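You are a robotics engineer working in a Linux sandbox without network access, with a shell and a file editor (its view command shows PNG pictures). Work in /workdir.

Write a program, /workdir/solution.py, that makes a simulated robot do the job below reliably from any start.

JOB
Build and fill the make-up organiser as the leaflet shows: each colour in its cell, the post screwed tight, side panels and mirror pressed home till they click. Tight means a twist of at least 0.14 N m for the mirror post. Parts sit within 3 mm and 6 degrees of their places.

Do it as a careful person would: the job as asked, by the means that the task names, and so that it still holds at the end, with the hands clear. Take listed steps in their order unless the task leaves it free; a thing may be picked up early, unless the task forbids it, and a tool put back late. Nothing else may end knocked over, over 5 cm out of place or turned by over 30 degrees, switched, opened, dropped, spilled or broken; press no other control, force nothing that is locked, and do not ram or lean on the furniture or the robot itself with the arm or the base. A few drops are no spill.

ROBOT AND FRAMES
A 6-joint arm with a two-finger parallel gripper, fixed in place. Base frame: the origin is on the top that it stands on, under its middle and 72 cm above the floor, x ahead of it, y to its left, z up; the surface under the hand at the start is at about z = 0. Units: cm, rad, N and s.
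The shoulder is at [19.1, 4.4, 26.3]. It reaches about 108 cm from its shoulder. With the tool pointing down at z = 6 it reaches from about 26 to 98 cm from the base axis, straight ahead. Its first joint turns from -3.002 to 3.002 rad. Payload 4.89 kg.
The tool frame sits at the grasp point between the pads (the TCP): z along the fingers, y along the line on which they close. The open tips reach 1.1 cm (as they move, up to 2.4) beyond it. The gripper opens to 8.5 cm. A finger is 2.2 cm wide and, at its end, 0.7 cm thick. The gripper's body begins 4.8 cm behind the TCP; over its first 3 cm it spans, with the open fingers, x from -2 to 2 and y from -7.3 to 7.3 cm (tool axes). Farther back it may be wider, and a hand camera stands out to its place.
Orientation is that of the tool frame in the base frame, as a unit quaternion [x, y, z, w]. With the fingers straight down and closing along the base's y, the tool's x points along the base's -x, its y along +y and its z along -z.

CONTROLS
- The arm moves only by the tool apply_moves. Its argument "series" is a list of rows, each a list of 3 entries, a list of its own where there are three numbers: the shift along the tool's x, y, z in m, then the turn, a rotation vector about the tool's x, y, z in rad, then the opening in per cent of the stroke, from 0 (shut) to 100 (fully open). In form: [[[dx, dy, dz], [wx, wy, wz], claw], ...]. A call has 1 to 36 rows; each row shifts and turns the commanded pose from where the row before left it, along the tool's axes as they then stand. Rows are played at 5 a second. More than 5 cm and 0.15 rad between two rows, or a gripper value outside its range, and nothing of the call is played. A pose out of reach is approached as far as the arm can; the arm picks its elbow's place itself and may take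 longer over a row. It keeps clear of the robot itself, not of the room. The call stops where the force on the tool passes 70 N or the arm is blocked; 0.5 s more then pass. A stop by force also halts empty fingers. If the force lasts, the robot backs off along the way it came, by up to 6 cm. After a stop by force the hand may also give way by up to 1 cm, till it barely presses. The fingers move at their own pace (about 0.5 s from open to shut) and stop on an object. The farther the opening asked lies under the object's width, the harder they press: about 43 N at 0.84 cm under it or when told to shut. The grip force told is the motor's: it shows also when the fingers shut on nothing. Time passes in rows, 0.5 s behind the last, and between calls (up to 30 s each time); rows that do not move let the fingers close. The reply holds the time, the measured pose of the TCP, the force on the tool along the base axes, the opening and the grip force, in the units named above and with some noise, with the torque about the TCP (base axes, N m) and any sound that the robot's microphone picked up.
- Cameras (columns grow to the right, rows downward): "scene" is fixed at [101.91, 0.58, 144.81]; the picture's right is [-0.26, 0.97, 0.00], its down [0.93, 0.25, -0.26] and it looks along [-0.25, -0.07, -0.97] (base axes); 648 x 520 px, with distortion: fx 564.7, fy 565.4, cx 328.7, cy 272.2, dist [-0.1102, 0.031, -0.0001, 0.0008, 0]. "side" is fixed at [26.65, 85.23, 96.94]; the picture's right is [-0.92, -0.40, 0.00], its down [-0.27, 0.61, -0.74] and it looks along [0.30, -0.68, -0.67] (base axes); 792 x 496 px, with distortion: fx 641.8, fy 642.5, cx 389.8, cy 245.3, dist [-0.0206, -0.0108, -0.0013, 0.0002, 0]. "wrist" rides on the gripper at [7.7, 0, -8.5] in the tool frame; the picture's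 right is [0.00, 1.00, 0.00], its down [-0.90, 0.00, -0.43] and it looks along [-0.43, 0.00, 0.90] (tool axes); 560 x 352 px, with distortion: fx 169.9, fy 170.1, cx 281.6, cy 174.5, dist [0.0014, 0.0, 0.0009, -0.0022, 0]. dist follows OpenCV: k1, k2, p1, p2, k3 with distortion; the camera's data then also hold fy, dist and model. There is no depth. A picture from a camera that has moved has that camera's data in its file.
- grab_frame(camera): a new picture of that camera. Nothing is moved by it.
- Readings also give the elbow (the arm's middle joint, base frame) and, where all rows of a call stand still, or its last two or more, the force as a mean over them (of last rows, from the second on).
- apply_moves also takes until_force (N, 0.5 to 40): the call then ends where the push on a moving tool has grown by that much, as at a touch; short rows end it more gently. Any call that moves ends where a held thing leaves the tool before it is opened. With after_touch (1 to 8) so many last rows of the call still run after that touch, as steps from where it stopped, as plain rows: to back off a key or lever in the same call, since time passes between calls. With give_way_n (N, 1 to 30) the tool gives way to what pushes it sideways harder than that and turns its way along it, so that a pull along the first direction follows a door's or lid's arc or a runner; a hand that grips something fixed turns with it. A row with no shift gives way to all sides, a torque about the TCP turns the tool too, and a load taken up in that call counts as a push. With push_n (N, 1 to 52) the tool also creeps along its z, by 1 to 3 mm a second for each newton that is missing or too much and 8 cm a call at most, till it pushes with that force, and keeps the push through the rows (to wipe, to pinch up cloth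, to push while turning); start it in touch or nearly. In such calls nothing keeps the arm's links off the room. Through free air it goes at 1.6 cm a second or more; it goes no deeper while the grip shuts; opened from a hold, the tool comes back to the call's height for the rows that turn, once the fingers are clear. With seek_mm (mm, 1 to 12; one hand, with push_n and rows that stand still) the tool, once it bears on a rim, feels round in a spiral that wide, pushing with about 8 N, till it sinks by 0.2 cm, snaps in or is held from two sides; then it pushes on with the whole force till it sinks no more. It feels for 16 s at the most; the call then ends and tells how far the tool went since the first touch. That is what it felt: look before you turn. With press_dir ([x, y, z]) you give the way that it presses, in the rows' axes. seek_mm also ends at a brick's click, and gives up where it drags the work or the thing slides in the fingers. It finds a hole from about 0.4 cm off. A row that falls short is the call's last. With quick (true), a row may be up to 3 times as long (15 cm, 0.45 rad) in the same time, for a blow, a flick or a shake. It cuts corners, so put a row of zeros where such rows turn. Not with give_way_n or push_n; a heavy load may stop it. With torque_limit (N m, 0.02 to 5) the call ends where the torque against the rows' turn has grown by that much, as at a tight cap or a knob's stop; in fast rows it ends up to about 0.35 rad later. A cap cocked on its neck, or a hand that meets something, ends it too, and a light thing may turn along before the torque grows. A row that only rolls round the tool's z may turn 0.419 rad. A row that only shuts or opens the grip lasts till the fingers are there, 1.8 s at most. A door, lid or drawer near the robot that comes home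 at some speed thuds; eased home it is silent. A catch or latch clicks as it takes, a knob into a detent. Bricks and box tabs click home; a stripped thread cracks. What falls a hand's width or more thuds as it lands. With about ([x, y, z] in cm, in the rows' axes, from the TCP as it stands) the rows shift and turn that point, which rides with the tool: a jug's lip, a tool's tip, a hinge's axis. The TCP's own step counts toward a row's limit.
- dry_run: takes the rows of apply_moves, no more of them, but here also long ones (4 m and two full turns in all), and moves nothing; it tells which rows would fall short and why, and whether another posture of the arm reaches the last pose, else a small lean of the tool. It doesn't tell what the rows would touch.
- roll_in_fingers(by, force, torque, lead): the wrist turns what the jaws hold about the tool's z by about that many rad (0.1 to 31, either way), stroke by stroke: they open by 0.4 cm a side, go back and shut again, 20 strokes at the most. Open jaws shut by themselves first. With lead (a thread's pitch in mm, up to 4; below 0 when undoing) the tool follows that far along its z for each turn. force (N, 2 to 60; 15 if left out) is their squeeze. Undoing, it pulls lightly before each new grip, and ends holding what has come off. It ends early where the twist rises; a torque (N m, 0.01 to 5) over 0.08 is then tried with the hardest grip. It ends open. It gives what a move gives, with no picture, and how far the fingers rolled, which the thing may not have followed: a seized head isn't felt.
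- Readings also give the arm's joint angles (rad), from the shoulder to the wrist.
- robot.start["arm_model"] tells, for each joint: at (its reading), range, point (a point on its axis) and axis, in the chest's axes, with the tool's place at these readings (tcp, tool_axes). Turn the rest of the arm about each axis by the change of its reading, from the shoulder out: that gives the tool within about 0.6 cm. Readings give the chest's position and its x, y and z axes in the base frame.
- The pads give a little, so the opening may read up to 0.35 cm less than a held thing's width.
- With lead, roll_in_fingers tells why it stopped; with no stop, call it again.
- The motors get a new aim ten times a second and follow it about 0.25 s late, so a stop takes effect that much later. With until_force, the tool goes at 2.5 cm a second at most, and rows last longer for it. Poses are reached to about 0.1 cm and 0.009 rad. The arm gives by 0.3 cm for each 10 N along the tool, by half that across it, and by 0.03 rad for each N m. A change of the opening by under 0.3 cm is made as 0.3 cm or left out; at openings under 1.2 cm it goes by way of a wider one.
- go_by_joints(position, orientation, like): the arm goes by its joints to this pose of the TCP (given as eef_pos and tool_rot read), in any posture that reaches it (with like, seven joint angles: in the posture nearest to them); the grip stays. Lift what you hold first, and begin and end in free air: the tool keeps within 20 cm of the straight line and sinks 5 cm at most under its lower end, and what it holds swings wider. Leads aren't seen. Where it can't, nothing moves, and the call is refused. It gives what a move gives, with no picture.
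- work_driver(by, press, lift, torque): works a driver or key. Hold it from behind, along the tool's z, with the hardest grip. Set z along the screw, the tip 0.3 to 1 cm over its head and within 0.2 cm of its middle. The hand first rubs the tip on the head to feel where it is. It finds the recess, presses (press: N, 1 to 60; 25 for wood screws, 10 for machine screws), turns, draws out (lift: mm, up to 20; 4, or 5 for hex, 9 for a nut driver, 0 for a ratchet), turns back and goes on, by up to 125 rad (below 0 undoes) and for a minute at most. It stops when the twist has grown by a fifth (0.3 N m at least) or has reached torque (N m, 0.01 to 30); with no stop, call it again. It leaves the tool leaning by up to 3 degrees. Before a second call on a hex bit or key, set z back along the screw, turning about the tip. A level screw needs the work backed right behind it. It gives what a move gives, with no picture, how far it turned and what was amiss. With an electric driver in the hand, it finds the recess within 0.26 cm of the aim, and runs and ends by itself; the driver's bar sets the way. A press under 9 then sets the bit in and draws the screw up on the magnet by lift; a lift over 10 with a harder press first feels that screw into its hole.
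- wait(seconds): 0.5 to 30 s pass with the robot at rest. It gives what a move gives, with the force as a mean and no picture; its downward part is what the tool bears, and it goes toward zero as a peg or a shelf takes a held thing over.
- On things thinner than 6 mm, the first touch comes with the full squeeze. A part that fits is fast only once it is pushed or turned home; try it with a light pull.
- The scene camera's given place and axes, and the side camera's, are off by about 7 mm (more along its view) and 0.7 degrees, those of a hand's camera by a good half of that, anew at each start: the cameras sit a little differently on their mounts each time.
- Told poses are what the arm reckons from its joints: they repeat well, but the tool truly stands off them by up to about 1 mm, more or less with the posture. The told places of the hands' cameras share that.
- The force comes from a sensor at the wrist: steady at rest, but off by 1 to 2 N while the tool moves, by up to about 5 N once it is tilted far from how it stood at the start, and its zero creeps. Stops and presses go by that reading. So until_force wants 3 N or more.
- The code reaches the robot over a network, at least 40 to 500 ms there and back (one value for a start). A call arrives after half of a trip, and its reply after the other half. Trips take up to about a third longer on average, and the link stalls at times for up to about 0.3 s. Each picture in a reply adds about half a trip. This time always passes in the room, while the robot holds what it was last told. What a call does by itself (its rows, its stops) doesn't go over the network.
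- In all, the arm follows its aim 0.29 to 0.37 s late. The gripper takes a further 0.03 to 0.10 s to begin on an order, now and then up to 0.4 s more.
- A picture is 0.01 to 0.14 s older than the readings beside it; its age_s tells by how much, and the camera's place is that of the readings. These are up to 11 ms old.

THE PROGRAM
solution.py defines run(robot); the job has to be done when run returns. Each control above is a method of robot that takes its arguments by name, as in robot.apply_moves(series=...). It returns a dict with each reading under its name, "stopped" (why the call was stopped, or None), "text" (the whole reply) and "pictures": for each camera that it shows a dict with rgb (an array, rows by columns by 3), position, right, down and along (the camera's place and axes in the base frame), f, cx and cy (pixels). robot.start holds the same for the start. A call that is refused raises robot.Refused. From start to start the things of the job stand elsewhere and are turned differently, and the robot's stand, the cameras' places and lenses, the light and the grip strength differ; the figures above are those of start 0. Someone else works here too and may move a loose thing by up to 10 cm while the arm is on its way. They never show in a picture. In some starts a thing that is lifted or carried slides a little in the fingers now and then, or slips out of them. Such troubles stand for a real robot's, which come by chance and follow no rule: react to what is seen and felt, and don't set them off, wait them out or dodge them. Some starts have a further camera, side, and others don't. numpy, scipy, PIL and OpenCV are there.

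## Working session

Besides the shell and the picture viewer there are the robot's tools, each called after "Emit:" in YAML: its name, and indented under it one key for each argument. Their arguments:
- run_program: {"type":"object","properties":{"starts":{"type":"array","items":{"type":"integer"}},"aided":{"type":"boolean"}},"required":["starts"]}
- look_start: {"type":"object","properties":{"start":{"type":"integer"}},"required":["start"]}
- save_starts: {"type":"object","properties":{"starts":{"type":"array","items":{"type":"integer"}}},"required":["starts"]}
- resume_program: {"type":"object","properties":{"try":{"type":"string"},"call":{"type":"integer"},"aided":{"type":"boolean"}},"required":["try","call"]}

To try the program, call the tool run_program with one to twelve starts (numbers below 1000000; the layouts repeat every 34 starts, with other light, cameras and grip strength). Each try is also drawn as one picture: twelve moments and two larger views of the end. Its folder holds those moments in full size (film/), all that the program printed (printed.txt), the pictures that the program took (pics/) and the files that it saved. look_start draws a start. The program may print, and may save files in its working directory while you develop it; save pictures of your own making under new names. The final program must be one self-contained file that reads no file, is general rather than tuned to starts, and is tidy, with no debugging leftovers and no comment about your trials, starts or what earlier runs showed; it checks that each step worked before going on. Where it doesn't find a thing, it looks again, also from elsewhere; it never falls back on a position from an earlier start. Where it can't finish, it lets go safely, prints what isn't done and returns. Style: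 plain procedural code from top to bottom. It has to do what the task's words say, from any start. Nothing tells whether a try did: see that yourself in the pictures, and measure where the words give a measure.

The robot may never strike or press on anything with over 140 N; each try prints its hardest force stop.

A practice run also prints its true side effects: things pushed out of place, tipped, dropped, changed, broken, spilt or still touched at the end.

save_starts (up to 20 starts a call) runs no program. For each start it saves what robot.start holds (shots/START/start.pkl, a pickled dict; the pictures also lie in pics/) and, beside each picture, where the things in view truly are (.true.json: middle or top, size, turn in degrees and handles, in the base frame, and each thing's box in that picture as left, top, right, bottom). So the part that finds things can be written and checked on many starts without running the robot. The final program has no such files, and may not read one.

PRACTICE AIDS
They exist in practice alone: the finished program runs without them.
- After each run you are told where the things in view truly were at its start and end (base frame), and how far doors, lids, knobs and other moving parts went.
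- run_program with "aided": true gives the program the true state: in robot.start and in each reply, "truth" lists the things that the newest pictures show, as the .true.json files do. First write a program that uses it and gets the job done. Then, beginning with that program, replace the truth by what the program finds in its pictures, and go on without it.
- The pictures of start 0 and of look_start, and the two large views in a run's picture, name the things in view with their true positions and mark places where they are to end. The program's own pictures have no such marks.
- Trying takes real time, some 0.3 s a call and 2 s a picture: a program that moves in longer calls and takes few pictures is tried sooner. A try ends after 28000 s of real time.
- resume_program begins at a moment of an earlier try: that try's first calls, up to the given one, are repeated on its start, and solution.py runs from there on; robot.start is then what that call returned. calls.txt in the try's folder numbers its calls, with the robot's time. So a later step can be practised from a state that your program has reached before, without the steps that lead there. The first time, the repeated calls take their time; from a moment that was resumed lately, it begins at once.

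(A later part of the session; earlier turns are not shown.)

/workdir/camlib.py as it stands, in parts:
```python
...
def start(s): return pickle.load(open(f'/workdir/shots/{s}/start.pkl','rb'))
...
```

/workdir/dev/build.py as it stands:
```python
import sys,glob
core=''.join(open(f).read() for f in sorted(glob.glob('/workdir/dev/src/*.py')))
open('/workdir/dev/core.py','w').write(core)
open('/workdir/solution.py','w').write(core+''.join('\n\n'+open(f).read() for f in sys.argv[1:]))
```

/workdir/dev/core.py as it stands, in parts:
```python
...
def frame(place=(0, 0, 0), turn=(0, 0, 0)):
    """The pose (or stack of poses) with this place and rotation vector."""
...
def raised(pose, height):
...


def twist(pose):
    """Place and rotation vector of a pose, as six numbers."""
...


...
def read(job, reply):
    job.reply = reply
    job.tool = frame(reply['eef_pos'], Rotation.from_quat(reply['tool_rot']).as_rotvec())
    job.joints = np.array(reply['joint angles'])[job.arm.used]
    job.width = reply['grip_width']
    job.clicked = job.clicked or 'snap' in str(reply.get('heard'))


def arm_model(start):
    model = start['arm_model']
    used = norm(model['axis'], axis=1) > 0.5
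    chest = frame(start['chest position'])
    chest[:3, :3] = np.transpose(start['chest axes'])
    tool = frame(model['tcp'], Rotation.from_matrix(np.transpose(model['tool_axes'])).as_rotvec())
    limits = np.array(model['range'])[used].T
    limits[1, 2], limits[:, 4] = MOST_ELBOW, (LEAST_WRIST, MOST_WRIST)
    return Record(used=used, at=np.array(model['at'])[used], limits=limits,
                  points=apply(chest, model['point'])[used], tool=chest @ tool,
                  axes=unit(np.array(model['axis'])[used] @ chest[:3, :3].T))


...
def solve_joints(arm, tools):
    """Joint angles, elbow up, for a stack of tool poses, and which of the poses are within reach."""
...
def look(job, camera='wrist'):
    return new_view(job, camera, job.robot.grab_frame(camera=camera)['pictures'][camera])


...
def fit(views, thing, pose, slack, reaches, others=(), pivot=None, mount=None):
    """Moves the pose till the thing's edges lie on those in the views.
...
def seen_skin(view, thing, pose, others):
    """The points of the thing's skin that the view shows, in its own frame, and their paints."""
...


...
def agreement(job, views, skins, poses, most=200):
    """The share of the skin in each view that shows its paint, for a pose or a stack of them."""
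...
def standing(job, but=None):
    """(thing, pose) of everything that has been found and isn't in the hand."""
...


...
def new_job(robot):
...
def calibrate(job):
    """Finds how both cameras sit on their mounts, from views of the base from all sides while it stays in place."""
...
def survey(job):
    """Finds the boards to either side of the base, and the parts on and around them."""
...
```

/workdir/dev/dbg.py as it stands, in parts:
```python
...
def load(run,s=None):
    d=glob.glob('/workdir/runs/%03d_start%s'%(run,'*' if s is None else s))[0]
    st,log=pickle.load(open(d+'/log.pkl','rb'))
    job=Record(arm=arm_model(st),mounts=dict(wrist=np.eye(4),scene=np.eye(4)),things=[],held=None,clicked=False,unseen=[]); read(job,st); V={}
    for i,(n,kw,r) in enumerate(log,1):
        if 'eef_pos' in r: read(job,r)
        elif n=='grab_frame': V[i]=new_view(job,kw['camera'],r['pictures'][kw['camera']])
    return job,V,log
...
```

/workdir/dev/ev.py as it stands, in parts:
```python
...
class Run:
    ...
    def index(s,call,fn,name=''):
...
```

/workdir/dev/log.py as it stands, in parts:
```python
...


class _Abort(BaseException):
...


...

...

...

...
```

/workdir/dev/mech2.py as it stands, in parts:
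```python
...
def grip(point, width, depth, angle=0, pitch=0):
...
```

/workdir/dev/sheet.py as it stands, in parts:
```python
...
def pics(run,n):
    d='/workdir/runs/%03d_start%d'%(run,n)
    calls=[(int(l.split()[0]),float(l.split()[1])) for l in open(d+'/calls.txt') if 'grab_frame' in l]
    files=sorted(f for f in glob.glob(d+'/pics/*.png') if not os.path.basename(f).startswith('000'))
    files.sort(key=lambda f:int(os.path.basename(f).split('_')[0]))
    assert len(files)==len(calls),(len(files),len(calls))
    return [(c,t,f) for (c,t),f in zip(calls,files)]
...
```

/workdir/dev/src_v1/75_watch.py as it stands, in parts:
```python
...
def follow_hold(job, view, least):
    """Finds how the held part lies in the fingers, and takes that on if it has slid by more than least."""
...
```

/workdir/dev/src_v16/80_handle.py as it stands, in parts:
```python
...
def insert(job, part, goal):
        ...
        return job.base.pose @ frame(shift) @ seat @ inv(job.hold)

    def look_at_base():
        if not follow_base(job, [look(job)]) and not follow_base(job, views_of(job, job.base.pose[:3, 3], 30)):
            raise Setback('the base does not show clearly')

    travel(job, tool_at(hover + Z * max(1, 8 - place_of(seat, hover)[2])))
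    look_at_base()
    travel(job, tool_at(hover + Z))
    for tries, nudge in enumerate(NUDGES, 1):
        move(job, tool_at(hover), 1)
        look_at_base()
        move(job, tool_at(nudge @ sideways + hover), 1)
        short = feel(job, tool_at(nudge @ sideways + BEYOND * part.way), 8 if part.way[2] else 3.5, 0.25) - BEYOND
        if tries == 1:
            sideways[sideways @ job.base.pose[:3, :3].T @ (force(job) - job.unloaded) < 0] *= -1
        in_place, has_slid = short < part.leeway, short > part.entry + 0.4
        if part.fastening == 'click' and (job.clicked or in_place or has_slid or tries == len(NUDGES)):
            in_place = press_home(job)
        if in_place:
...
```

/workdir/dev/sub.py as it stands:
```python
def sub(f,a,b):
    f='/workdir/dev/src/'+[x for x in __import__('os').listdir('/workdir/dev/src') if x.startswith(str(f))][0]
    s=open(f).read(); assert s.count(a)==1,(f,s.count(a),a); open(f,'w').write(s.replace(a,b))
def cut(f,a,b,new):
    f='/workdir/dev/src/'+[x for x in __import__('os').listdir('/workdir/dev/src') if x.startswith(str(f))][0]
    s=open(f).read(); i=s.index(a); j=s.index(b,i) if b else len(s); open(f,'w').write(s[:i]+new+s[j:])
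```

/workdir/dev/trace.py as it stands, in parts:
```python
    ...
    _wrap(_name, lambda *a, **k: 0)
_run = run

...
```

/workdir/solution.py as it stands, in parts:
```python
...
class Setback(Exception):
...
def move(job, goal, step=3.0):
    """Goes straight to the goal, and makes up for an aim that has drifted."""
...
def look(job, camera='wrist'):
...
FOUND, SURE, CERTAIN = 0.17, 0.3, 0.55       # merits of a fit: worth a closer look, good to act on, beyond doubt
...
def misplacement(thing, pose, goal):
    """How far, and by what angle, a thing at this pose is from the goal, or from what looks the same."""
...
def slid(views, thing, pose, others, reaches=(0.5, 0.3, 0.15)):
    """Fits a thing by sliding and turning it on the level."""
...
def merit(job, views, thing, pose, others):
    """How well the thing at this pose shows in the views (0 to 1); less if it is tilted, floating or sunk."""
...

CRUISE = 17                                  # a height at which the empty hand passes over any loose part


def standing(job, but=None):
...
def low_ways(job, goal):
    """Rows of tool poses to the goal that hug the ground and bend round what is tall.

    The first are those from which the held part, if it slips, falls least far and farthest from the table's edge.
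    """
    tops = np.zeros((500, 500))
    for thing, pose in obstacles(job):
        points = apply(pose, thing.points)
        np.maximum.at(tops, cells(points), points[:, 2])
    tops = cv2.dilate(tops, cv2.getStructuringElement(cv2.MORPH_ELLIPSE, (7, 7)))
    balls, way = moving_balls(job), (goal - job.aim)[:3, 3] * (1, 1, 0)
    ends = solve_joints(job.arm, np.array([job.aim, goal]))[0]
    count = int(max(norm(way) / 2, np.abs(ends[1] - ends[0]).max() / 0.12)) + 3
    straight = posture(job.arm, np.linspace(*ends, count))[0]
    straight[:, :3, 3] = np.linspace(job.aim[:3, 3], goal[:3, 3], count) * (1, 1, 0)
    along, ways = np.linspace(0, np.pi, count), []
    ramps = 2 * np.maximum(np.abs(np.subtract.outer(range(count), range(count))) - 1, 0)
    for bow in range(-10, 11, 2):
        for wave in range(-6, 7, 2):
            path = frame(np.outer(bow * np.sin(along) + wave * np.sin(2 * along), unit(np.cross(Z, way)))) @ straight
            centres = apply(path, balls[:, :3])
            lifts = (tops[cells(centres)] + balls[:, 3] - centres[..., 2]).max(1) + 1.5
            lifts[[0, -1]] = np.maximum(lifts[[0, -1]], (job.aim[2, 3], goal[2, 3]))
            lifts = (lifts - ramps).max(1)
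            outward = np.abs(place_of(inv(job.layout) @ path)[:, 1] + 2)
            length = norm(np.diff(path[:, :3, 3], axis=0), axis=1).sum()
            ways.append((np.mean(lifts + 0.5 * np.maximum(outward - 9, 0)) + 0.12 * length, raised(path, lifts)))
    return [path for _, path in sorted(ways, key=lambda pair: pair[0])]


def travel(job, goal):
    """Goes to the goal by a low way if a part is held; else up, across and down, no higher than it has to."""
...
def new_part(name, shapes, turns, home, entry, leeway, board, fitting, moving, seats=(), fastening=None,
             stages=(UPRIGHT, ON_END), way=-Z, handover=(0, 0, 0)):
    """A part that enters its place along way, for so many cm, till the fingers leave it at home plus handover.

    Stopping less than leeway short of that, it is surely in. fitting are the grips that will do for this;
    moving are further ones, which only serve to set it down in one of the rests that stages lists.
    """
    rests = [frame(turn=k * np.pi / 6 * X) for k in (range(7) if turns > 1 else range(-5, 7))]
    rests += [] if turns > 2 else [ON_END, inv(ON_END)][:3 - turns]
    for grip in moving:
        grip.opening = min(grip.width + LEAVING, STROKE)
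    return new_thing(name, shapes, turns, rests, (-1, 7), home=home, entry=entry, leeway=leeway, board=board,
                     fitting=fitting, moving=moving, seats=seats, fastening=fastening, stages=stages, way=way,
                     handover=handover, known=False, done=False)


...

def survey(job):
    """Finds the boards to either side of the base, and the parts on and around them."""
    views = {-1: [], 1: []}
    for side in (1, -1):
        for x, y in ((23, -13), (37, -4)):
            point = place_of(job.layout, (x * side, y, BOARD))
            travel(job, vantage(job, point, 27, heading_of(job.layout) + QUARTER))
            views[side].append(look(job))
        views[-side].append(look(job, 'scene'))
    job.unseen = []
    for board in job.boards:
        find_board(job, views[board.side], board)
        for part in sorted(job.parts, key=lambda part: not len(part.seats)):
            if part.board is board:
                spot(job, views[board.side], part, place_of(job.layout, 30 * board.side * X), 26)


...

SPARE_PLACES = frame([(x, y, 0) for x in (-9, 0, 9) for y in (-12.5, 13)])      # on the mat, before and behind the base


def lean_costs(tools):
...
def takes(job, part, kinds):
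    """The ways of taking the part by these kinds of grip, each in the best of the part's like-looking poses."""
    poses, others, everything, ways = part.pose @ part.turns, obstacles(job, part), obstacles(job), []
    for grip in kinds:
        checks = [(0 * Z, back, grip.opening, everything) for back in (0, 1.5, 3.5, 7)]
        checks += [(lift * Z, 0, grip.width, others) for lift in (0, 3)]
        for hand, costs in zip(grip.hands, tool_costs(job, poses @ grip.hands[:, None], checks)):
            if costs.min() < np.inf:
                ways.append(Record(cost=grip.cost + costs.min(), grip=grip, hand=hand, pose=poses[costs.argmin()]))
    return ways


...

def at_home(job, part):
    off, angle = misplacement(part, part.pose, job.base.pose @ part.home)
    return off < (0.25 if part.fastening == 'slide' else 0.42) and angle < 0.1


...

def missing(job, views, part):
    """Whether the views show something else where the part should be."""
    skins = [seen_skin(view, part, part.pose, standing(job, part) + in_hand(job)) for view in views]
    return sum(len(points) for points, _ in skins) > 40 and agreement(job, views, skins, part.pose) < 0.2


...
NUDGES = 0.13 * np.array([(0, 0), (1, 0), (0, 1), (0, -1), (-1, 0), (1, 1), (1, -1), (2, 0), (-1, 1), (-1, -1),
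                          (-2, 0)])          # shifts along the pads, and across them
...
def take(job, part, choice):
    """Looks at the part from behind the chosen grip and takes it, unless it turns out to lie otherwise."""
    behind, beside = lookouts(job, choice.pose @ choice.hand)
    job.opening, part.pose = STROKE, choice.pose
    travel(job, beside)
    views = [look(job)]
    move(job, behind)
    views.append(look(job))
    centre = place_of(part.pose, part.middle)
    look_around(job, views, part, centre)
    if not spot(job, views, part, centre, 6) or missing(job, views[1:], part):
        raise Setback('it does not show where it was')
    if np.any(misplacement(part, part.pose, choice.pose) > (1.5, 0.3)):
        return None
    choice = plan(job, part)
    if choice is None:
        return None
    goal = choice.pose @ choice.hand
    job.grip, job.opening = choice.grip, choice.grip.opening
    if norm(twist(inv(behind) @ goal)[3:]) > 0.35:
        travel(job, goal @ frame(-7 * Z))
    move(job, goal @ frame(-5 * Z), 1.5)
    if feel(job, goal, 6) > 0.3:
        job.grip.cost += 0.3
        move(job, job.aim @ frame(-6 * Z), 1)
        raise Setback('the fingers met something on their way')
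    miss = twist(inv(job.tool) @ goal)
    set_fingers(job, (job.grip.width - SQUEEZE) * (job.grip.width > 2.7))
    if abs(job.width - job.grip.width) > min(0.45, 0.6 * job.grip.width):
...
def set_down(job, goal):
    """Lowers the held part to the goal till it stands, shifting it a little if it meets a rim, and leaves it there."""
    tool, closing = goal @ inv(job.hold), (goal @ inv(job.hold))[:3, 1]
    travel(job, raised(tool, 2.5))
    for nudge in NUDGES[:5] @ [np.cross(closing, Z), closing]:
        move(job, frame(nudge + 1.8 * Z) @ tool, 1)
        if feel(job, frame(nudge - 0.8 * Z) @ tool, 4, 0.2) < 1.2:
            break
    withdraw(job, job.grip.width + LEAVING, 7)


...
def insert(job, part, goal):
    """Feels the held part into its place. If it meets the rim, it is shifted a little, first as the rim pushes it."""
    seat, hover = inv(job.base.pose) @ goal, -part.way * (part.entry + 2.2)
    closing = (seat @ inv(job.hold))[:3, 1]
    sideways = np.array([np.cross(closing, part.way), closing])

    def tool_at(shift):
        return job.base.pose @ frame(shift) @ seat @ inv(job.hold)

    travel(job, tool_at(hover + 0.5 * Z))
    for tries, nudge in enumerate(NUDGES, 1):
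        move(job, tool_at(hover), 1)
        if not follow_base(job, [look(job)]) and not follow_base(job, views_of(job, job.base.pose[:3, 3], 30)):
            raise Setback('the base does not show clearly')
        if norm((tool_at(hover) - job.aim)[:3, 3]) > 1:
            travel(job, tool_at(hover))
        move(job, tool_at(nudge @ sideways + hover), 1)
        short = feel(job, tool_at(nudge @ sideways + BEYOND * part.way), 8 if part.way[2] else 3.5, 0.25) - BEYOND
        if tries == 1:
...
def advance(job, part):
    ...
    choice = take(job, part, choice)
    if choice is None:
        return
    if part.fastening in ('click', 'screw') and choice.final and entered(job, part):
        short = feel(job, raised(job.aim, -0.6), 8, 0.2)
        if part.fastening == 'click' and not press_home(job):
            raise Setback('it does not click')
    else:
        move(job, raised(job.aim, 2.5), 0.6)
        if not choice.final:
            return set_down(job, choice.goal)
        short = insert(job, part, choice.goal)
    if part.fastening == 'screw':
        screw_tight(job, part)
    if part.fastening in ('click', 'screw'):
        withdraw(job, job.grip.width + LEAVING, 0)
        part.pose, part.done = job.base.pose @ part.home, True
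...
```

View /tmp/a.png

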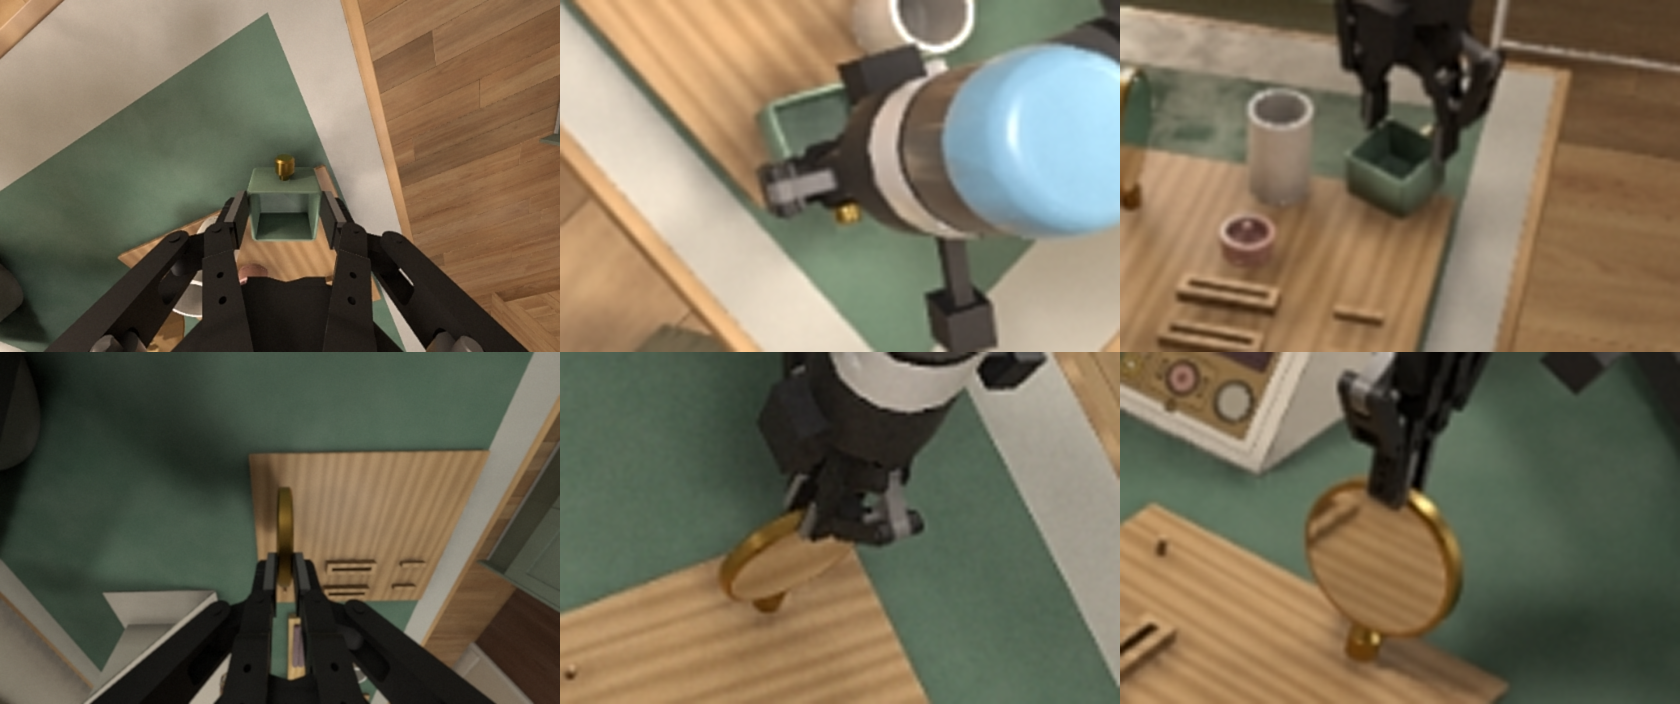

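```bash
cd /workdir/dev; python build.py log.py trace.py; sed -i 's/^_run = run$/_run = run\n_Logged.MOST_SIM = 420/' ../solution.py; grep -n "MOST_SIM" ../solution.py; python sheet.py 20 118 146 163 3
```

```text
1768:    MOST_SIM, MOST_REAL = 2600, 9000
1778:            if (r.get('time') or 0) - self.sim0 > self.MOST_SIM or _time.time() - self.began > self.MOST_REAL:
1847:_Logged.MOST_SIM = 420
9
```

Emit:
run_program:
  starts: [118]
  aided: false

```text
start 118: the program ran to its end; ended at 422 s after 212 calls; force stops 0; side effects: none; picture: runs/023_start118/film.png
truly, at the start (base frame, cm): organiser base middle [60.1, -13.4, 1.8], turned 135.0 degrees; long divider middle [75.0, -41.5, 2.4], turned 134.0 degrees; short divider middle [86.3, -42.3, 2.4], turned -136.0 degrees; short divider middle [74.4, -30.2, 2.4], turned -136.0 degrees; nail varnish bottle middle [89.9, -26.8, 4.4], turned 134.0 degrees; nail varnish bottle middle [82.4, -38.4, 4.4], turned 134.0 degrees; nail varnish bottle middle [82.0, -18.4, 4.4], turned -170.0 degrees; nail varnish bottle middle [87.2, -21.1, 4.4], turned 162.0 degrees; nail varnish bottle middle [98.4, -43.0, 1.5], turned 45.0 degrees; nail varnish bottle middle [85.2, -31.5, 4.4], turned 134.0 degrees; top panel middle [58.0, 9.7, 1.6], turned -6.0 degrees; little drawer middle [43.8, 25.1, 2.8], turned -163.0 degrees; ring dish middle [39.1, 11.1, 2.2], turned 135.0 degrees; brush cup middle [35.3, 20.8, 4.5], turned 44.0 degrees; side panel middle [46.7, 3.5, 3.8], turned 135.0 degrees; side panel middle [43.1, 7.1, 3.8], turned 135.0 degrees
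truly, at the end (base frame, cm): organiser base middle [60.0, -13.5, 1.8], turned 135.0 degrees; long divider middle [67.2, -17.8, 2.9], turned 135.0 degrees; short divider middle [68.6, -19.2, 2.9], turned -135.0 degrees; short divider middle [65.7, -16.5, 2.9], turned -135.0 degrees; nail varnish bottle middle [68.6, -21.8, 4.9], turned 125.0 degrees; nail varnish bottle middle [82.4, -38.4, 4.4], turned 134.0 degrees; nail varnish bottle middle [81.9, -18.4, 4.4], turned -170.0 degrees; nail varnish bottle middle [87.2, -21.1, 4.4], turned 162.0 degrees; nail varnish bottle middle [98.4, -43.0, 1.5], turned 45.0 degrees; nail varnish bottle middle [85.1, -31.5, 4.4], turned 134.0 degrees; top panel middle [59.4, -9.2, 6.1], turned -44.0 degrees; little drawer middle [60.1, -8.5, 3.3], turned 135.0 degrees; ring dish middle [39.1, 11.1, 2.2], turned 135.0 degrees; brush cup middle [35.3, 20.8, 4.5], turned 44.0 degrees; side panel middle [61.7, -11.5, 3.5], turned 135.0 degrees; side panel middle [57.2, -7.0, 3.5], turned 135.0 degrees
ABORT time guard
calls 212 cpu 142
```

```bash
cd /workdir/dev; python build.py; cat ../runs/023_start118/trace.txt | cut -c1-130 | awk 'NR<24 || /side panel|plan|took|!!/' | head -90
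```

```text
   1     0  find base 0.66  [ 0. -0.  0.]  1s
  12    26  find base 0.56 [0. 0.] [-0.  0.  0.]  1s
  12    26  find base 0.23 [1.32 0.01] [ 0.  0. -0.]  4s
  22    46  find left board 0.46  [-30.42  -1.16   0.02]  2s
  22    46  find long divider 0.53  [-30.32   9.37   0.87]  6s
  22    46  find left short divider 0.38  [-38.92   1.9    0.87]  6s
  22    46  find right short divider 0.33  [-21.88   1.67   0.88]  6s
  22    46  find red bottle 0.53  [-30.53 -11.68   0.88]  5s
  22    46  find pink bottle 0.36  [-33.39   1.88   0.87]  6s
  22    46  find orange bottle 0.61  [-18.88 -11.98   0.88]  3s
  22    46  find blue bottle 0.66  [-24.52 -13.84   0.88]  3s
  22    46  find teal bottle 0.45  [-44.51  -6.27   1.52] up 0.00 5s
  22    46  find yellow bottle 0.48  [-30.45  -4.99   0.88]  5s
  22    46  find right board 0.36  [30.51 -2.44 -0.01]  2s
  22    46  find left side panel 0.37  [21.5  -2.45  0.85]  6s
  22    46  find right side panel 0.31  [26.49 -2.48  0.85]  6s
  22    46  find mirror post 0.54  [22.    7.55  0.85]  7s
  22    46  find mirror 0.45  [35.49  7.57  0.84]  10s
  22    46  find top panel 0.42  [ 17.9  -14.73   0.92] up 0.98 7s
  22    46  find drawer 0.40  [ 37.98 -15.24   0.84]  10s
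  22    46  find brush cup 0.78  [41.72 -6.61  0.84]  3s
  22    46  find ring dish 0.64  [32.18 -2.44  0.84]  2s
  22    46  plan 0.16 final 0 0 [0.  0.  1.4] 0s
  26    81  plan 0.14 final 0 0 [0.  0.  1.4] 0s
  29    89  took True 0.41 35.0
  49   118  plan 0.16 final 0 0 [1.9 0.  1.4] 0s
  54   125  plan 0.14 final 0 0 [1.9 0.  1.4] 0s
  57   136  took True 0.41 34.4
  70   158  plan 0.14 final 0 0 [1.9 0.  1.4] 0s
  74   163  plan 0.14 final 0 0 [1.9 0.  1.4] 0s
  77   174  took True 0.41 35.3
  91   196  plan 0.00 final 0 0 [0.  0.  3.4] 0s
  96   202  find left side panel 0.42 [0.03 0.  ] [21.49 -2.44  0.83]  5s
  96   202  plan 0.00 final 0 0 [0.  0.  3.4] 0s
  99   215  took True 0.59 37.7
 112   235 == left side panel done
 112   235  plan 0.00 final 0 0 [0.  0.  3.4] 0s
 116   240  find right side panel 0.33 [0.02 0.01] [26.49 -2.48  0.83]  4s
 116   240  plan 0.00 final 0 0 [0.  0.  3.4] 0s
 119   251  took True 0.59 37.6
 140   282 == right side panel done
 140   282  plan 0.11 final 11 0 [0.   0.   0.15] 0s
 145   291  plan 0.10 final 10 0 [0.   0.   0.15] 0s
 148   302  took True 5.81 38.8
 162   322  plan 0.01 final 0 0 [ 0.  -1.7  1.3] 0s
 167   329  plan 0.00 final 0 0 [ 0.  -1.7  1.3] 0s
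 170   341  took True 5.62 38.7
 196   386  plan 0.00 final 0 0 [0.  0.  4.6] 1s
 200   392  plan 0.00 final 0 0 [0.  0.  4.6] 1s
 203   404  took True 1.52 39.0
```

```bash
cd /workdir/dev; cat dbg.py | head -40; cat > rebuild.py <<'E'
"""job state from the pictures of a plain run"""
from dbg import *
from sheet import pics
import core, json
class Pics:
    def __init__(s,run,n,ref):
        s.P=pics(run,n); s.i=0; s.start=pickle.load(open(glob.glob('/workdir/runs/%03d_start%d'%ref)[0]+'/log.pkl','rb'))[0]
        p=s.start['pictures']['wrist']; s.off=inv(frame(s.start['eef_pos'],Rotation.from_quat(s.start['tool_rot']).as_rotvec()))@s.cam(p)
    def cam(s,p):
        T=frame(p['position']); T[:3,:3]=Rotation.from_matrix(np.transpose([p[k] for k in('right','down','along')])).as_matrix(); return T
    def grab_frame(s,camera):
        c,t,f=s.P[s.i]; s.i+=1; assert camera in f,(camera,f)
        p=json.load(open(f[:-3]+'json')); p['rgb']=cv2.imread(f)[...,::-1].copy(); job=s.job
        if camera=='wrist': job.aim=job.tool=s.cam(p)@inv(s.off); job.joints=solve_joints(job.arm,job.tool[None])[0][0]
        elif s.i<7: read(job,s.start)
        return dict(pictures={camera:p})
    def seek(s,call): s.i=[c for c,t,f in s.P].index(call)
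def rebuilt(run,n,ref):
    r=Pics(run,n,ref); job=new_job(r); r.job=job
    old=core.travel,core.vantage; core.travel=lambda *a:0; core.vantage=lambda *a:0
    calibrate(job); survey(job); core.travel,core.vantage=old; return job
E
cat > q11.py <<'E'
from rebuild import *
job=rebuilt(20,118,(23,118)); T={t.name:t for t in job.things}
rel=lambda p: twist(inv(job.base.pose)@p).round(2)
for t in job.things[3:]: print(t.name,'%.2f'%t.merit,None if t.pose is None else rel(t.pose))
print([c for c,t,f in job.robot.P])
job.robot=None; pickle.dump(job,open('/tmp/job118.pkl','wb'))
E
OMP_NUM_THREADS=1 python q11.py
```

```text
import sys,pickle,time; sys.path[:0]=['/workdir','/workdir/dev']
from core import *
import camlib
from camlib import save,grid,start,truth
np.set_printoptions(suppress=True,linewidth=200,precision=3)
def draw(v,items,s=2,gain=1.2,crop=None,block=True,others=[]):
    im=np.clip(v.soft*gain,0,255).astype(np.uint8)
    if block:
        m=(v.blocked[:im.shape[0],:im.shape[1]]<500).astype(np.uint8); e=m-cv2.erode(m,np.ones((3,3),np.uint8)); im[e>0]=(255,0,255)
    im=cv2.resize(im,None,fx=s,fy=s,interpolation=cv2.INTER_CUBIC)
    for t,p in items:
        for q in (seen_edges(v,t,p,others)[1]+.5)*s-.5: cv2.circle(im,(int(round(q[0])),int(round(q[1]))),1 if s>2 else 0,(0,255,255),-1)
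    if crop:
        t,p=items[0]; c=(project(v,place_of(p,t.middle))*s).astype(int)
        im=cv2.copyMakeBorder(im,crop,crop,crop,crop,0); c=np.clip(c,0,[im.shape[1]-2*crop,im.shape[0]-2*crop]); im=im[c[1]+crop//2:c[1]+crop//2+crop,c[0]+crop//2:c[0]+crop//2+crop]
    return im
import glob
def load(run,s=None):
    d=glob.glob('/workdir/runs/%03d_start%s'%(run,'*' if s is None else s))[0]
    st,log=pickle.load(open(d+'/log.pkl','rb'))
    job=Record(arm=arm_model(st),mounts=dict(wrist=np.eye(4),scene=np.eye(4)),things=[],held=None,clicked=False,unseen=[]); read(job,st); V={}
    for i,(n,kw,r) in enumerate(log,1):
        if 'eef_pos' in r: read(job,r)
        elif n=='grab_frame': V[i]=new_view(job,kw['camera'],r['pictures'][kw['camera']])
    return job,V,log
def zoomv(v,x0,y0,w,h,s,gain=1.2): return cv2.resize(np.clip(v.soft[y0:y0+h,x0:x0+w]*gain,0,255).astype(np.uint8),None,fx=s,fy=s,interpolation=cv2.INTER_CUBIC)
def label(im,t): im=im.copy(); cv2.putText(im,str(t),(4,16),0,.55,(255,255,255),1); return im
left board 0.47 [-30.43  -1.13   0.     0.    -0.    -0.01]
right board 0.35 [30.52 -2.49  0.   -0.   -0.    0.  ]
long divider 0.52 [-30.33   9.4    0.86   0.    -0.    -0.01]
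left short divider 0.39 [-38.92   1.9    0.86  -0.    -0.     1.56]
right short divider 0.34 [-21.91   1.76   0.86  -0.     0.     1.56]
left side panel 0.37 [21.5  -2.55  0.86 -0.    0.    1.57]
right side panel 0.35 [ 6.64 -3.92  1.49  0.06  0.03  1.55]
top panel 0.39 [ 17.91 -14.81   0.95   0.02  -0.19   0.68]
drawer 0.41 [ 37.97 -15.3    0.86  -0.     0.     1.08]
red bottle 0.54 [-30.55 -11.62   0.86  -0.    -0.    -2.26]
pink bottle 0.37 [-33.39   1.93   0.86  -0.    -0.    -2.75]
orange bottle 0.63 [-18.9  -11.93   0.86  -0.    -0.    -2.18]
blue bottle 0.68 [-24.56 -13.78   0.86  -0.    -0.    -2.41]
teal bottle 0.47 [-44.55  -6.18   1.5    1.21  -1.21  -1.21]
yellow bottle 0.50 [-30.47  -4.93   0.86  -0.     0.     2.72]
brush cup 0.80 [41.73 -6.7   0.86 -0.   -0.   -0.79]
ring dish 0.66 [32.19 -2.5   0.86 -0.   -0.   -2.17]
mirror post 0.53 [21.99  7.52  0.86 -0.    0.   -0.09]
mirror 0.48 [35.52  7.53  0.86 -0.   -0.    0.03]
[1, 3, 6, 8, 10, 12, 14, 16, 17, 19, 21, 22, 24, 26, 33, 46, 48, 50, 53, 61, 75, 77, 79, 81, 89, 96, 103, 109, 116, 123, 130, 137, 144, 146, 148, 150, 152, 154, 156, 158, 160, 162, 164, 166, 168, 170, 172, 175, 177, 179, 181, 183, 185, 187]
```

View /tmp/a.png

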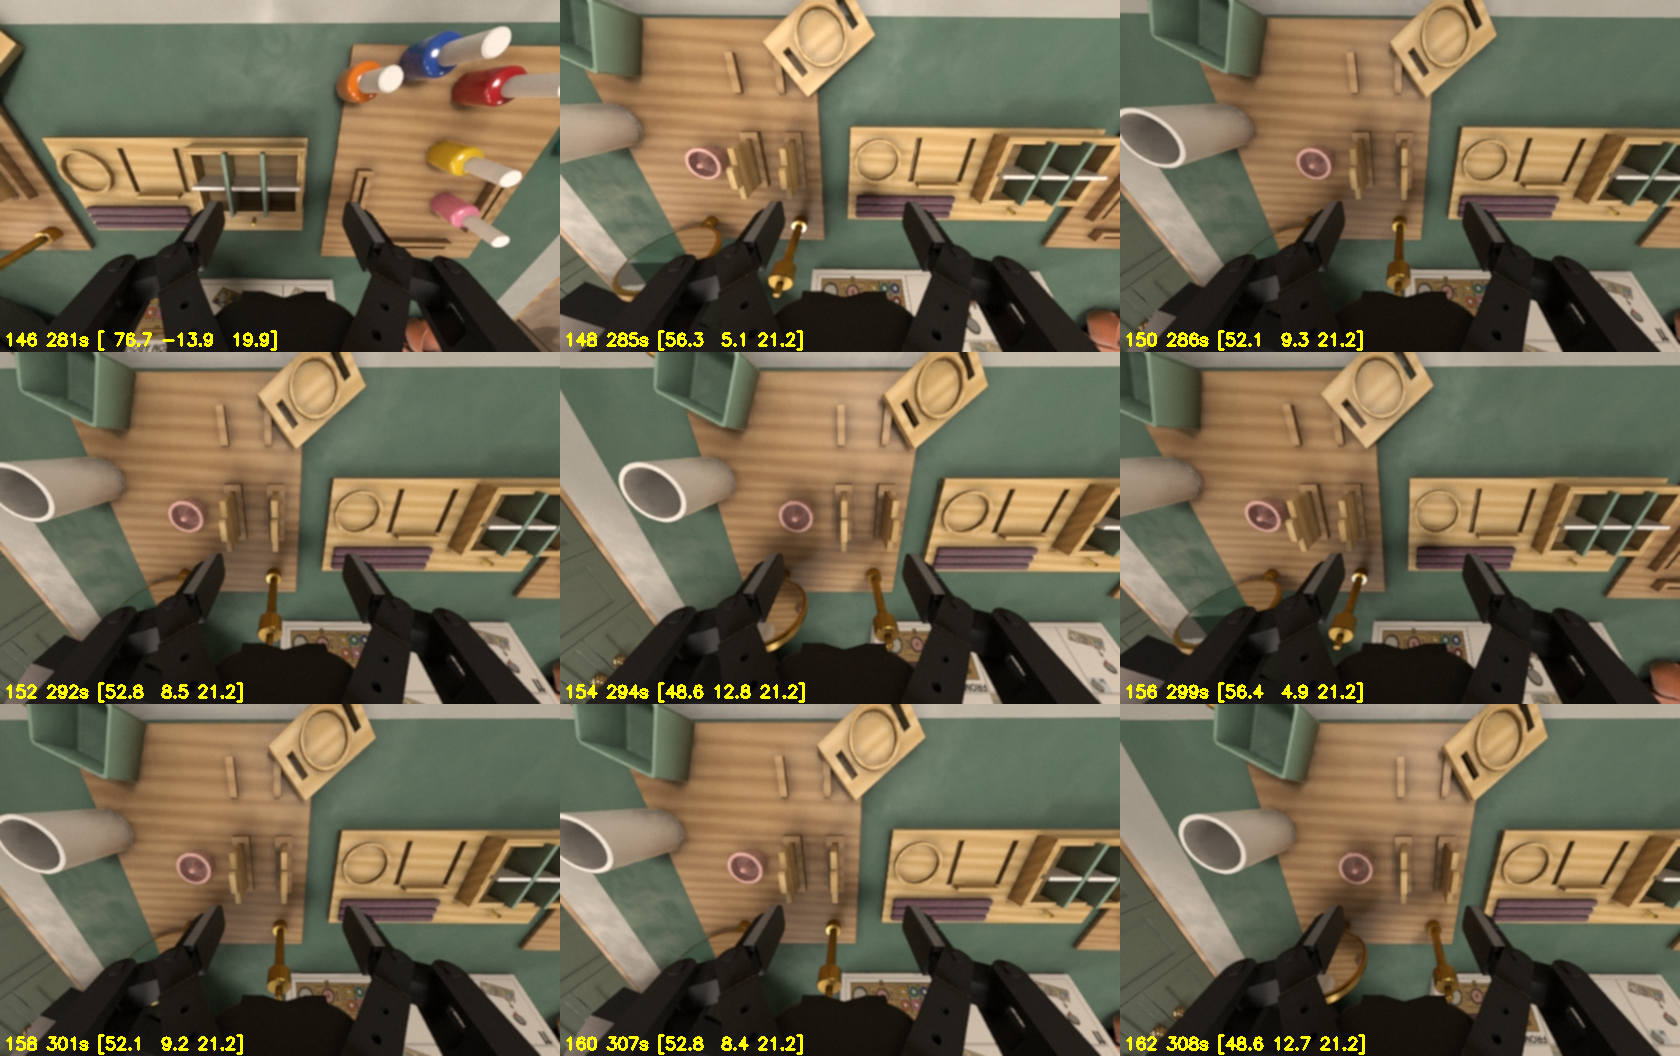

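```bash
cd /workdir/dev; ls -d ../runs/01[6-9]* | wc -l; cat > h1.py <<'E'
from ev import *
import multiprocessing as mp, os, re
def cases():
    out=[]
    for d in sorted(glob.glob('/workdir/runs/01[789]_start*')):
        if os.path.exists(d+'/states.pkl'): out.append((int(d.split('/')[-1][:3]),int(d.split('start')[1])))
    return out
def one(c):
    R=Run(*c); tr=open('/workdir/runs/%03d_start%d/trace.txt'%c).read().split('\n'); res=[]; last=None
    for k,s in enumerate(R.states):
        if s[1][0]=='follow_base' and s[5] and len(s[1][3])==1 and (last is None or not np.allclose(last,s[6])):
            last=s[6]; job,V,_,_=R.load(k); v=V[0]; part=job.held; others=standing(job); pose=job.tool@job.hold
            shorts=[]
            for l in tr:
                if l and int(l.split()[0])>s[0]:
                    if ' feel ' in l: shorts.append(float(re.search('short (\S+)',l).group(1))-.15)
                    if '==' in l or '!!' in l: break
            v.edges={}
            res.append(dict(c=c,call=s[0],name=part.name,shorts=shorts,tool=job.tool,hold=job.hold,view=Record(**{a:(b.astype(np.float16) if a in('soft','tints','glare','blocked') else b) for a,b in vars(v).items()}),poses=s[2],bal=s[3],end=l))
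    pickle.dump(res,open('/tmp/hold_%d_%d.pkl'%c,'wb')); return len(res)
if __name__=='__main__':
    with mp.Pool(2,maxtasksperchild=3) as P: print(sum(P.map(one,cases(),1)))
E
time OMP_NUM_THREADS=1 python h1.py; du -shc /tmp/hold_* | tail -1; python - <<'E'
import glob,pickle,sys
sys.path[:0]=['/workdir/dev']
for f in sorted(glob.glob('/tmp/hold_*')):
    if '_17_' in f: continue
    for r in pickle.load(open(f,'rb')):
        if len(r['shorts'])>1+(r['name']=='drawer')*2 or abs(r['shorts'][0] if r['shorts'] else 0)>.3: print(r['c'],r['call'],r['name'],[round(x,2) for x in r['shorts']],r['end'][11:50])
E
```

```text
33
251
757M	total
(18, 54) 32 long divider [1.23] == long divider done
(18, 54) 119 right side panel [0.56, 0.1] == right side panel done
(18, 54) 169 drawer [2.61, 2.72, 2.66, 2.74, 2.61, 2.67, 2.63] !! insert it does not go in
(18, 54) 429 mirror post [0.36] == mirror post done
(18, 70) 42 long divider [1.23] == long divider done
(18, 70) 68 left short divider [2.12, 2.11, 2.09, 1.77, 1.96, 1.93, 1.94] !! insert it does not go in
(18, 70) 135 left short divider [2.14, 2.17, 2.16, 1.91, 2.18, 2.11, 2.08] !! insert it does not go in
(18, 70) 202 left short divider [2.17, 2.23, 2.15, 1.95, 2.2, 2.14, 2.09] !! insert it does not go in
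(18, 70) 271 left short divider [1.23] == left short divider done
(18, 70) 374 top panel [0.98, -0.05] == top panel done
(18, 70) 401 drawer [2.9, 2.96, 2.92, 2.89, -0.17, -0.07, 0.09] == drawer done
(18, 70) 623 mirror post [0.38] == mirror post done
(18, 71) 357 ring dish [0.39, 0.27] == ring dish done
(18, 71) 386 mirror post [0.33] == mirror post done
(18, 72) 55 left short divider [2.1, 1.24] == left short divider done
(18, 72) 88 right short divider [2.12, -0.02] == right short divider done
(18, 72) 140 right side panel [0.6, 0.11] == right side panel done
(18, 72) 167 top panel [1.02, 1.02, 0.02] == top panel done
(18, 72) 201 drawer [2.35, -0.16, -0.05, -0.2] == drawer done
(18, 72) 403 mirror post [0.36] == mirror post done
(18, 73) 358 mirror post [0.43] == mirror post done
(18, 74) 90 left short divider [0.88] == left short divider done
(18, 74) 112 right short divider [1.28] == right short divider done
(18, 74) 138 left side panel [0.56, 0.08] == left side panel done
(18, 74) 167 right side panel [0.56, 0.13] == right side panel done
(18, 76) 100 left side panel [0.6, 0.13] == left side panel done
(18, 76) 386 mirror post [0.36] == mirror post done
(18, 77) 33 long divider [1.91, -0.05] == long divider done
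(18, 77) 81 right short divider [1.35] == right short divider done
(18, 77) 173 drawer [2.16, 2.83, 2.2, 2.84, -0.2, -0.09, 0.11] == drawer done
(18, 77) 414 mirror post [0.38] == mirror post done
(18, 77) 433 mirror [0.69] == mirror done
(18, 78) 76 right short divider [2.17, 0.03] == right short divider done
(18, 78) 375 mirror post [0.42] == mirror post done
(18, 79) 55 left short divider [1.14] == left short divider done
(18, 79) 391 mirror post [0.39] == mirror post done
(19, 54) 160 drawer [2.53, -0.27, -0.12, -0.07] == drawer done
(19, 54) 365 mirror post [0.37] == mirror post done
(19, 70) 178 drawer [2.95, 2.84, 2.84, 2.76, 2.91, 2.92, 2.76, 2.81, 2.93, -0.14, -0.11, 0.16] == drawer done
(19, 70) 429 mirror post [0.39] == mirror post done
(19, 74) 33 long divider [0.36] == long divider done
(19, 74) 56 left short divider [2.08, 0.22] == left short divider done
(19, 74) 112 left side panel [0.75, 0.77, 0.78, 1.47] !! insert it does not go in
(19, 74) 431 mirror post [0.41] == mirror post done/workdir/dev/h1.py:16: SyntaxWarning: invalid escape sequence '\S'
  if ' feel ' in l: shorts.append(float(re.search('short (\S+)',l).group(1))-.15)

real	0m12.427s
user	0m20.656s
sys	0m2.141s
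```

```bash
cd /workdir/dev; cat > h2.py <<'E'
from ev import *
import multiprocessing as mp
job0=new_job(Record(start=start(0))); T={t.name:t for t in job0.things}
def setup(r):
    job=job0
    for n,p in r['poses'].items(): T[n].pose=p
    job.balances=r['bal']; job.held=T[r['name']]; job.tool=r['tool']; job.hold=r['hold']
    v=Record(**{a:(b.astype(np.float32) if a in('soft','tints','glare','blocked') else b) for a,b in vars(r['view']).items()})
    return job,v
DROPS=np.arange(-2.1,3.01,.3)
def curve(job,v):
    part,others,pose=job.held,standing(job),job.tool@job.hold; out=[]
    for d in DROPS:
        q,share=fit([v],part,raised(pose,-d),(.03,.05,.03,.003,.003,.003),(.15,.15),[],job.tool)
        ag=agreement(job,[v],[seen_skin(v,part,q,[])],q)
        out.append((share,ag,(pose-q)[2,3]))
    return np.array(out)
def one(f):
    res=[]
    for r in pickle.load(open(f,'rb')):
        job,v=setup(r); res.append((r['c'],r['call'],r['name'],curve(job,v)))
    return res
if __name__=='__main__':
    with mp.Pool(2) as P: res=sum(P.map(one,sorted(glob.glob('/tmp/hold_*')),1),[])
    pickle.dump(res,open('/tmp/curves.pkl','wb'))
    kind=lambda n: ' '.join(n.split()[-2:]) if 'bottle' not in n else 'bottle'
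    for k in dict.fromkeys(kind(r[2]) for r in res):
        C=np.array([r[3] for r in res if kind(r[2])==k]); s=C[...,0]*C[...,1]
        print(k,len(C)); print('  share',(100*np.median(C[...,0],0)).astype(int)); print('  agree',(100*np.median(C[...,1],0)).astype(int))
        best=C[np.arange(len(C)),s.argmax(1),2]; print('  best',np.sort(best).round(1)[[0,1,2,len(C)//2,-3,-2,-1]],'off>.4:',(abs(best)>.4).sum())
E
time OMP_NUM_THREADS=1 python h2.py
```

```text
long divider 21
  share [17 25 22 28 41 41 55 59 22 27 22 30 17 17 31 41 42 40]
  agree [72 73 76 81 81 81 85 83 86 86 84 85 83 84 82 81 80 80]
  best [-0.9 -0.3 -0.3  0.   0.3  0.3  0.6] off>.4: 2
side panel 36
  share [21 17 16 18 16 28 43 44 20 22 39 15 16 14 23 36 35 22]
  agree [56 56 57 59 63 66 68 71 72 74 75 76 77 79 80 83 84 86]
  best [-0.3 -0.3 -0.3  2.1  2.7  3.   3. ] off>.4: 26
mirror post 20
  share [26 34 36 35 31 34 45 67 48 33 33 33 29 26 20 19 16 15]
  agree [47 49 51 56 59 64 73 83 83 82 77 75 75 79 79 75 70 70]
  best [-0.  -0.  -0.  -0.   0.   0.   0.3] off>.4: 0
mirror 23
  share [24 27 28 31 31 43 48 54 50 47 41 37 37 37 33 31 24 15]
  agree [67 65 69 70 73 76 79 82 85 83 81 81 79 79 75 77 77 77]
  best [-1.2 -0.3 -0.3  0.   0.6  2.1  2.4] off>.4: 5
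short divider 29
  share [14 16 18 20 13 19 37 34 19 12 13 17 11 11 12 13 27 31]
  agree [69 74 75 75 77 76 76 75 77 78 78 78 78 76 78 79 76 74]
  best [-0.9 -0.6 -0.3  0.   2.7  3.   3. ] off>.4: 8
top panel 13
  share [23 22 22 20 26 28 43 78 43 37 23 21 19 16 19 19 16 17]
  agree [65 66 69 72 78 81 83 87 87 88 89 89 88 88 90 91 90 91]
  best [-0.3 -0.3 -0.   0.   0.   0.   0.3] off>.4: 0
drawer 13
  share [21 23 21 22 20 25 39 56 32 20 19 13 15 15 14 16 14 15]
  agree [48 48 50 49 50 50 49 55 52 42 41 39 36 34 32 32 32 32]
  best [-0.6 -0.3 -0.1 -0.   0.   0.   0. ] off>.4: 1
bottle 72
  share [30 29 29 27 30 26 52 61 31 25 25 27 28 23 21 19 23 36]
  agree [50 53 56 61 68 74 75 77 76 73 71 67 64 61 58 55 51 48]
  best [-0.3 -0.3 -0.3 -0.   0.   0.3  0.3] off>.4: 0
brush cup 12
  share [29 26 29 28 31 41 52 79 43 36 29 27 25 30 36 39 34 31]
  agree [62 63 64 65 65 67 72 77 78 78 78 76 75 72 72 69 71 70]
  best [-0. -0. -0. -0.  0.  0.  0.] off>.4: 0
ring dish 12
  share [24 25 17 18 22 26 35 65 27 23 22 20 21 27 21 24 28 24]
  agree [39 46 51 60 64 65 71 79 81 77 74 72 72 71 67 63 60 57]
  best [-0. -0. -0.  0.  0.  0.  0.] off>.4: 0
real	0m10.077s
user	0m18.237s
sys	0m0.344s
```

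```bash
cd /workdir/dev; diff -rq src src_v20; python - <<'E'
from sub import *
# room for a part that slides
sub(50,"""passes over any loose part
""","""passes over any loose part
SAG = 3                                      # how far a part can slide down between the pads and still be held
""")
sub(50,"balls[:, 3] - centres[..., 2]).max(1) + 1.5","balls[:, 3] - centres[..., 2]).max(1) + SAG")
sub(70,"for lift in (0, 3)]","for lift in (0, 2, LIFT)]")
sub(70,"""# on the mat, before and behind the base
""","""# on the mat, before and behind the base
LIFT = SAG + 1.5                             # brings a part out of its holder, even if it slides
""")
sub(80,"move(job, raised(job.aim, 2.5), 0.6)","move(job, raised(job.aim, LIFT), 0.6)")
sub(80,"""    travel(job, raised(tool, 2.5))
    for nudge in NUDGES[:5] @ [np.cross(closing, Z), closing]:
        move(job, frame(nudge + 1.8 * Z) @ tool, 1)
""","""    travel(job, raised(tool, SAG + 0.5))
    for nudge in NUDGES[:5] @ [np.cross(closing, Z), closing]:
        move(job, frame(nudge + SAG * Z) @ tool, 1)
""")
sub(80,"""    travel(job, tool_at(hover + 0.5 * Z))
""","""    travel(job, tool_at(hover + Z))
    if job.grip.width > 1.2:                 # a thin part shows too little of itself between the fingers
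        follow_hold(job, look(job))
""")
sub(75,'''def missing(job''','''def follow_hold(job, view):
    """Finds how the held part lies between the pads, if the view clearly shows that it has slid down them."""
    part, held, trials = job.held, job.tool @ job.hold, []
    for up in np.array([job.taken_at[2, :3], held[2, :3]]) @ job.hold[:3, :3].T * (1, 0, 1):
        for drop in np.arange(0, SAG, 0.3):
            pose = job.tool @ frame(-drop * up) @ job.hold
            pose, share = fit([view], part, pose, BETWEEN_PADS, (0.3, 0.15, 0.15), pivot=job.tool)
            worth = share * agreement(job, [view], [seen_skin(view, part, pose, [])], pose)
            trials.append((worth / 1.3, pose) if misplacement(part, pose, held)[0] > 0.35 else (worth, held))
    job.hold = inv(job.tool) @ max(trials, key=lambda trial: trial[0])[1]


def missing(job''')
sub(75,'''def at_home(job''','''BETWEEN_PADS = (0.1, 0.05, 0.1, 0.003, 0.05, 0.003)       # the slack of a held part, in the tool's axes


def at_home(job''')
# holders first
sub(60,'''def survey(job''','''def seated(job, views, part):
    """Looks for the part in its holders on the board. Returns whether it shows in one of them."""
    others = standing(job, part)
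    for seat in part.seats if part.board.pose is not None else ():
        pose = slid(views, part, part.board.pose @ seat, others)[0]
        worth = merit(job, views, part, pose, others)
        if worth > max(part.merit, FOUND):
            part.pose, part.merit, part.known = pose, worth, worth > SURE
    return part.pose is not None


def survey(job''')
sub(60,"            if part.board is board:\n","            if part.board is board and not seated(job, views[board.side], part):\n")
# no wavering
sub(55,"known=False, done=False)","known=False, strayed=False, done=False)")
sub(80,'''    if np.any(misplacement(part, part.pose, choice.pose) > (1.5, 0.3)):
        return None
''','''    part.strayed = not part.strayed and np.any(misplacement(part, part.pose, choice.pose) > (1.5, 0.3))
    if part.strayed:
        return None
''')
sub(80,'''    """Looks at the part from behind the chosen grip and takes it, unless it turns out to lie otherwise."""''',
'''    """Looks at the part from behind the chosen grip and takes it. If it lies otherwise, it gets one more look first."""''')
sub(80,'''    if norm(twist(inv(behind) @ goal)[3:]) > 0.35:
''','''    change = twist(inv(behind) @ goal)
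    if norm(change[:2]) > 2.5 or norm(change[3:]) > 0.35:
''')
E
python build.py; awk 'length>120' ../solution.py
cat > h3.py <<'E'
from h2 import *
def one(f):
    res=[]; rng=np.random.default_rng(1)
    for r in pickle.load(open(f,'rb')):
        job,v=setup(r); p=job.held
        if any(k in p.name for k in('divider','side')) or p.name=='mirror': continue
        true=job.tool@job.hold; job.taken_at=true; out=[]
        for s,a in ((0,0),(.6,0),(1.2,.05),(1.8,-.1),(1.2,.15)):
            job.hold=frame(turn=a*Y)@inv(job.tool)@raised(true,s); follow_hold(job,v); q=job.tool@job.hold
            out.append([norm((q-true)[:3,3]),misplacement(p,q,true)[1]])
        res.append((r['c'],r['call'],p.name,out))
    return res
if __name__=='__main__':
    with mp.Pool(2) as P: res=sum(P.map(one,sorted(glob.glob('/tmp/hold_*')),1),[])
    kind=lambda n: n if 'bottle' not in n else 'bottle'
    for k in dict.fromkeys(kind(r[2]) for r in res):
        C=np.array([r[3] for r in res if kind(r[2])==k]); print(k,len(C),'median',np.median(C,0).round(2).tolist(),'bad',(C[...,0]>.4).sum(0))
    print([(r[:3],r[3][0]) for r in res if r[3][0][0]>.01])
E
time OMP_NUM_THREADS=1 python h3.py
```

```text
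mirror post 20 median [[0.0, 0.0], [0.08, 0.0], [0.2, 0.01], [0.56, 0.07], [0.93, 0.1]] bad [ 0  0  0 18 20]
top panel 13 median [[0.0, 0.0], [0.12, 0.01], [0.1, 0.01], [0.14, 0.02], [0.28, 0.09]] bad [0 0 0 0 0]
drawer 13 median [[0.0, 0.0], [0.1, 0.0], [0.13, 0.02], [0.17, 0.03], [0.17, 0.06]] bad [0 0 0 2 2]
bottle 72 median [[0.0, 0.0], [0.6, 0.0], [0.25, 0.01], [0.3, 0.03], [1.54, 0.15]] bad [ 0 66 23 17 72]
brush cup 12 median [[0.0, 0.0], [0.12, 0.01], [0.12, 0.01], [0.12, 0.0], [0.83, 0.12]] bad [ 0  1  0  0 11]
ring dish 12 median [[0.0, 0.0], [0.27, 0.03], [0.08, 0.01], [0.13, 0.03], [0.32, 0.1]] bad [0 0 0 0 2]
[]
real	0m50.288s
user	1m36.986s
sys	0m0.678s
```

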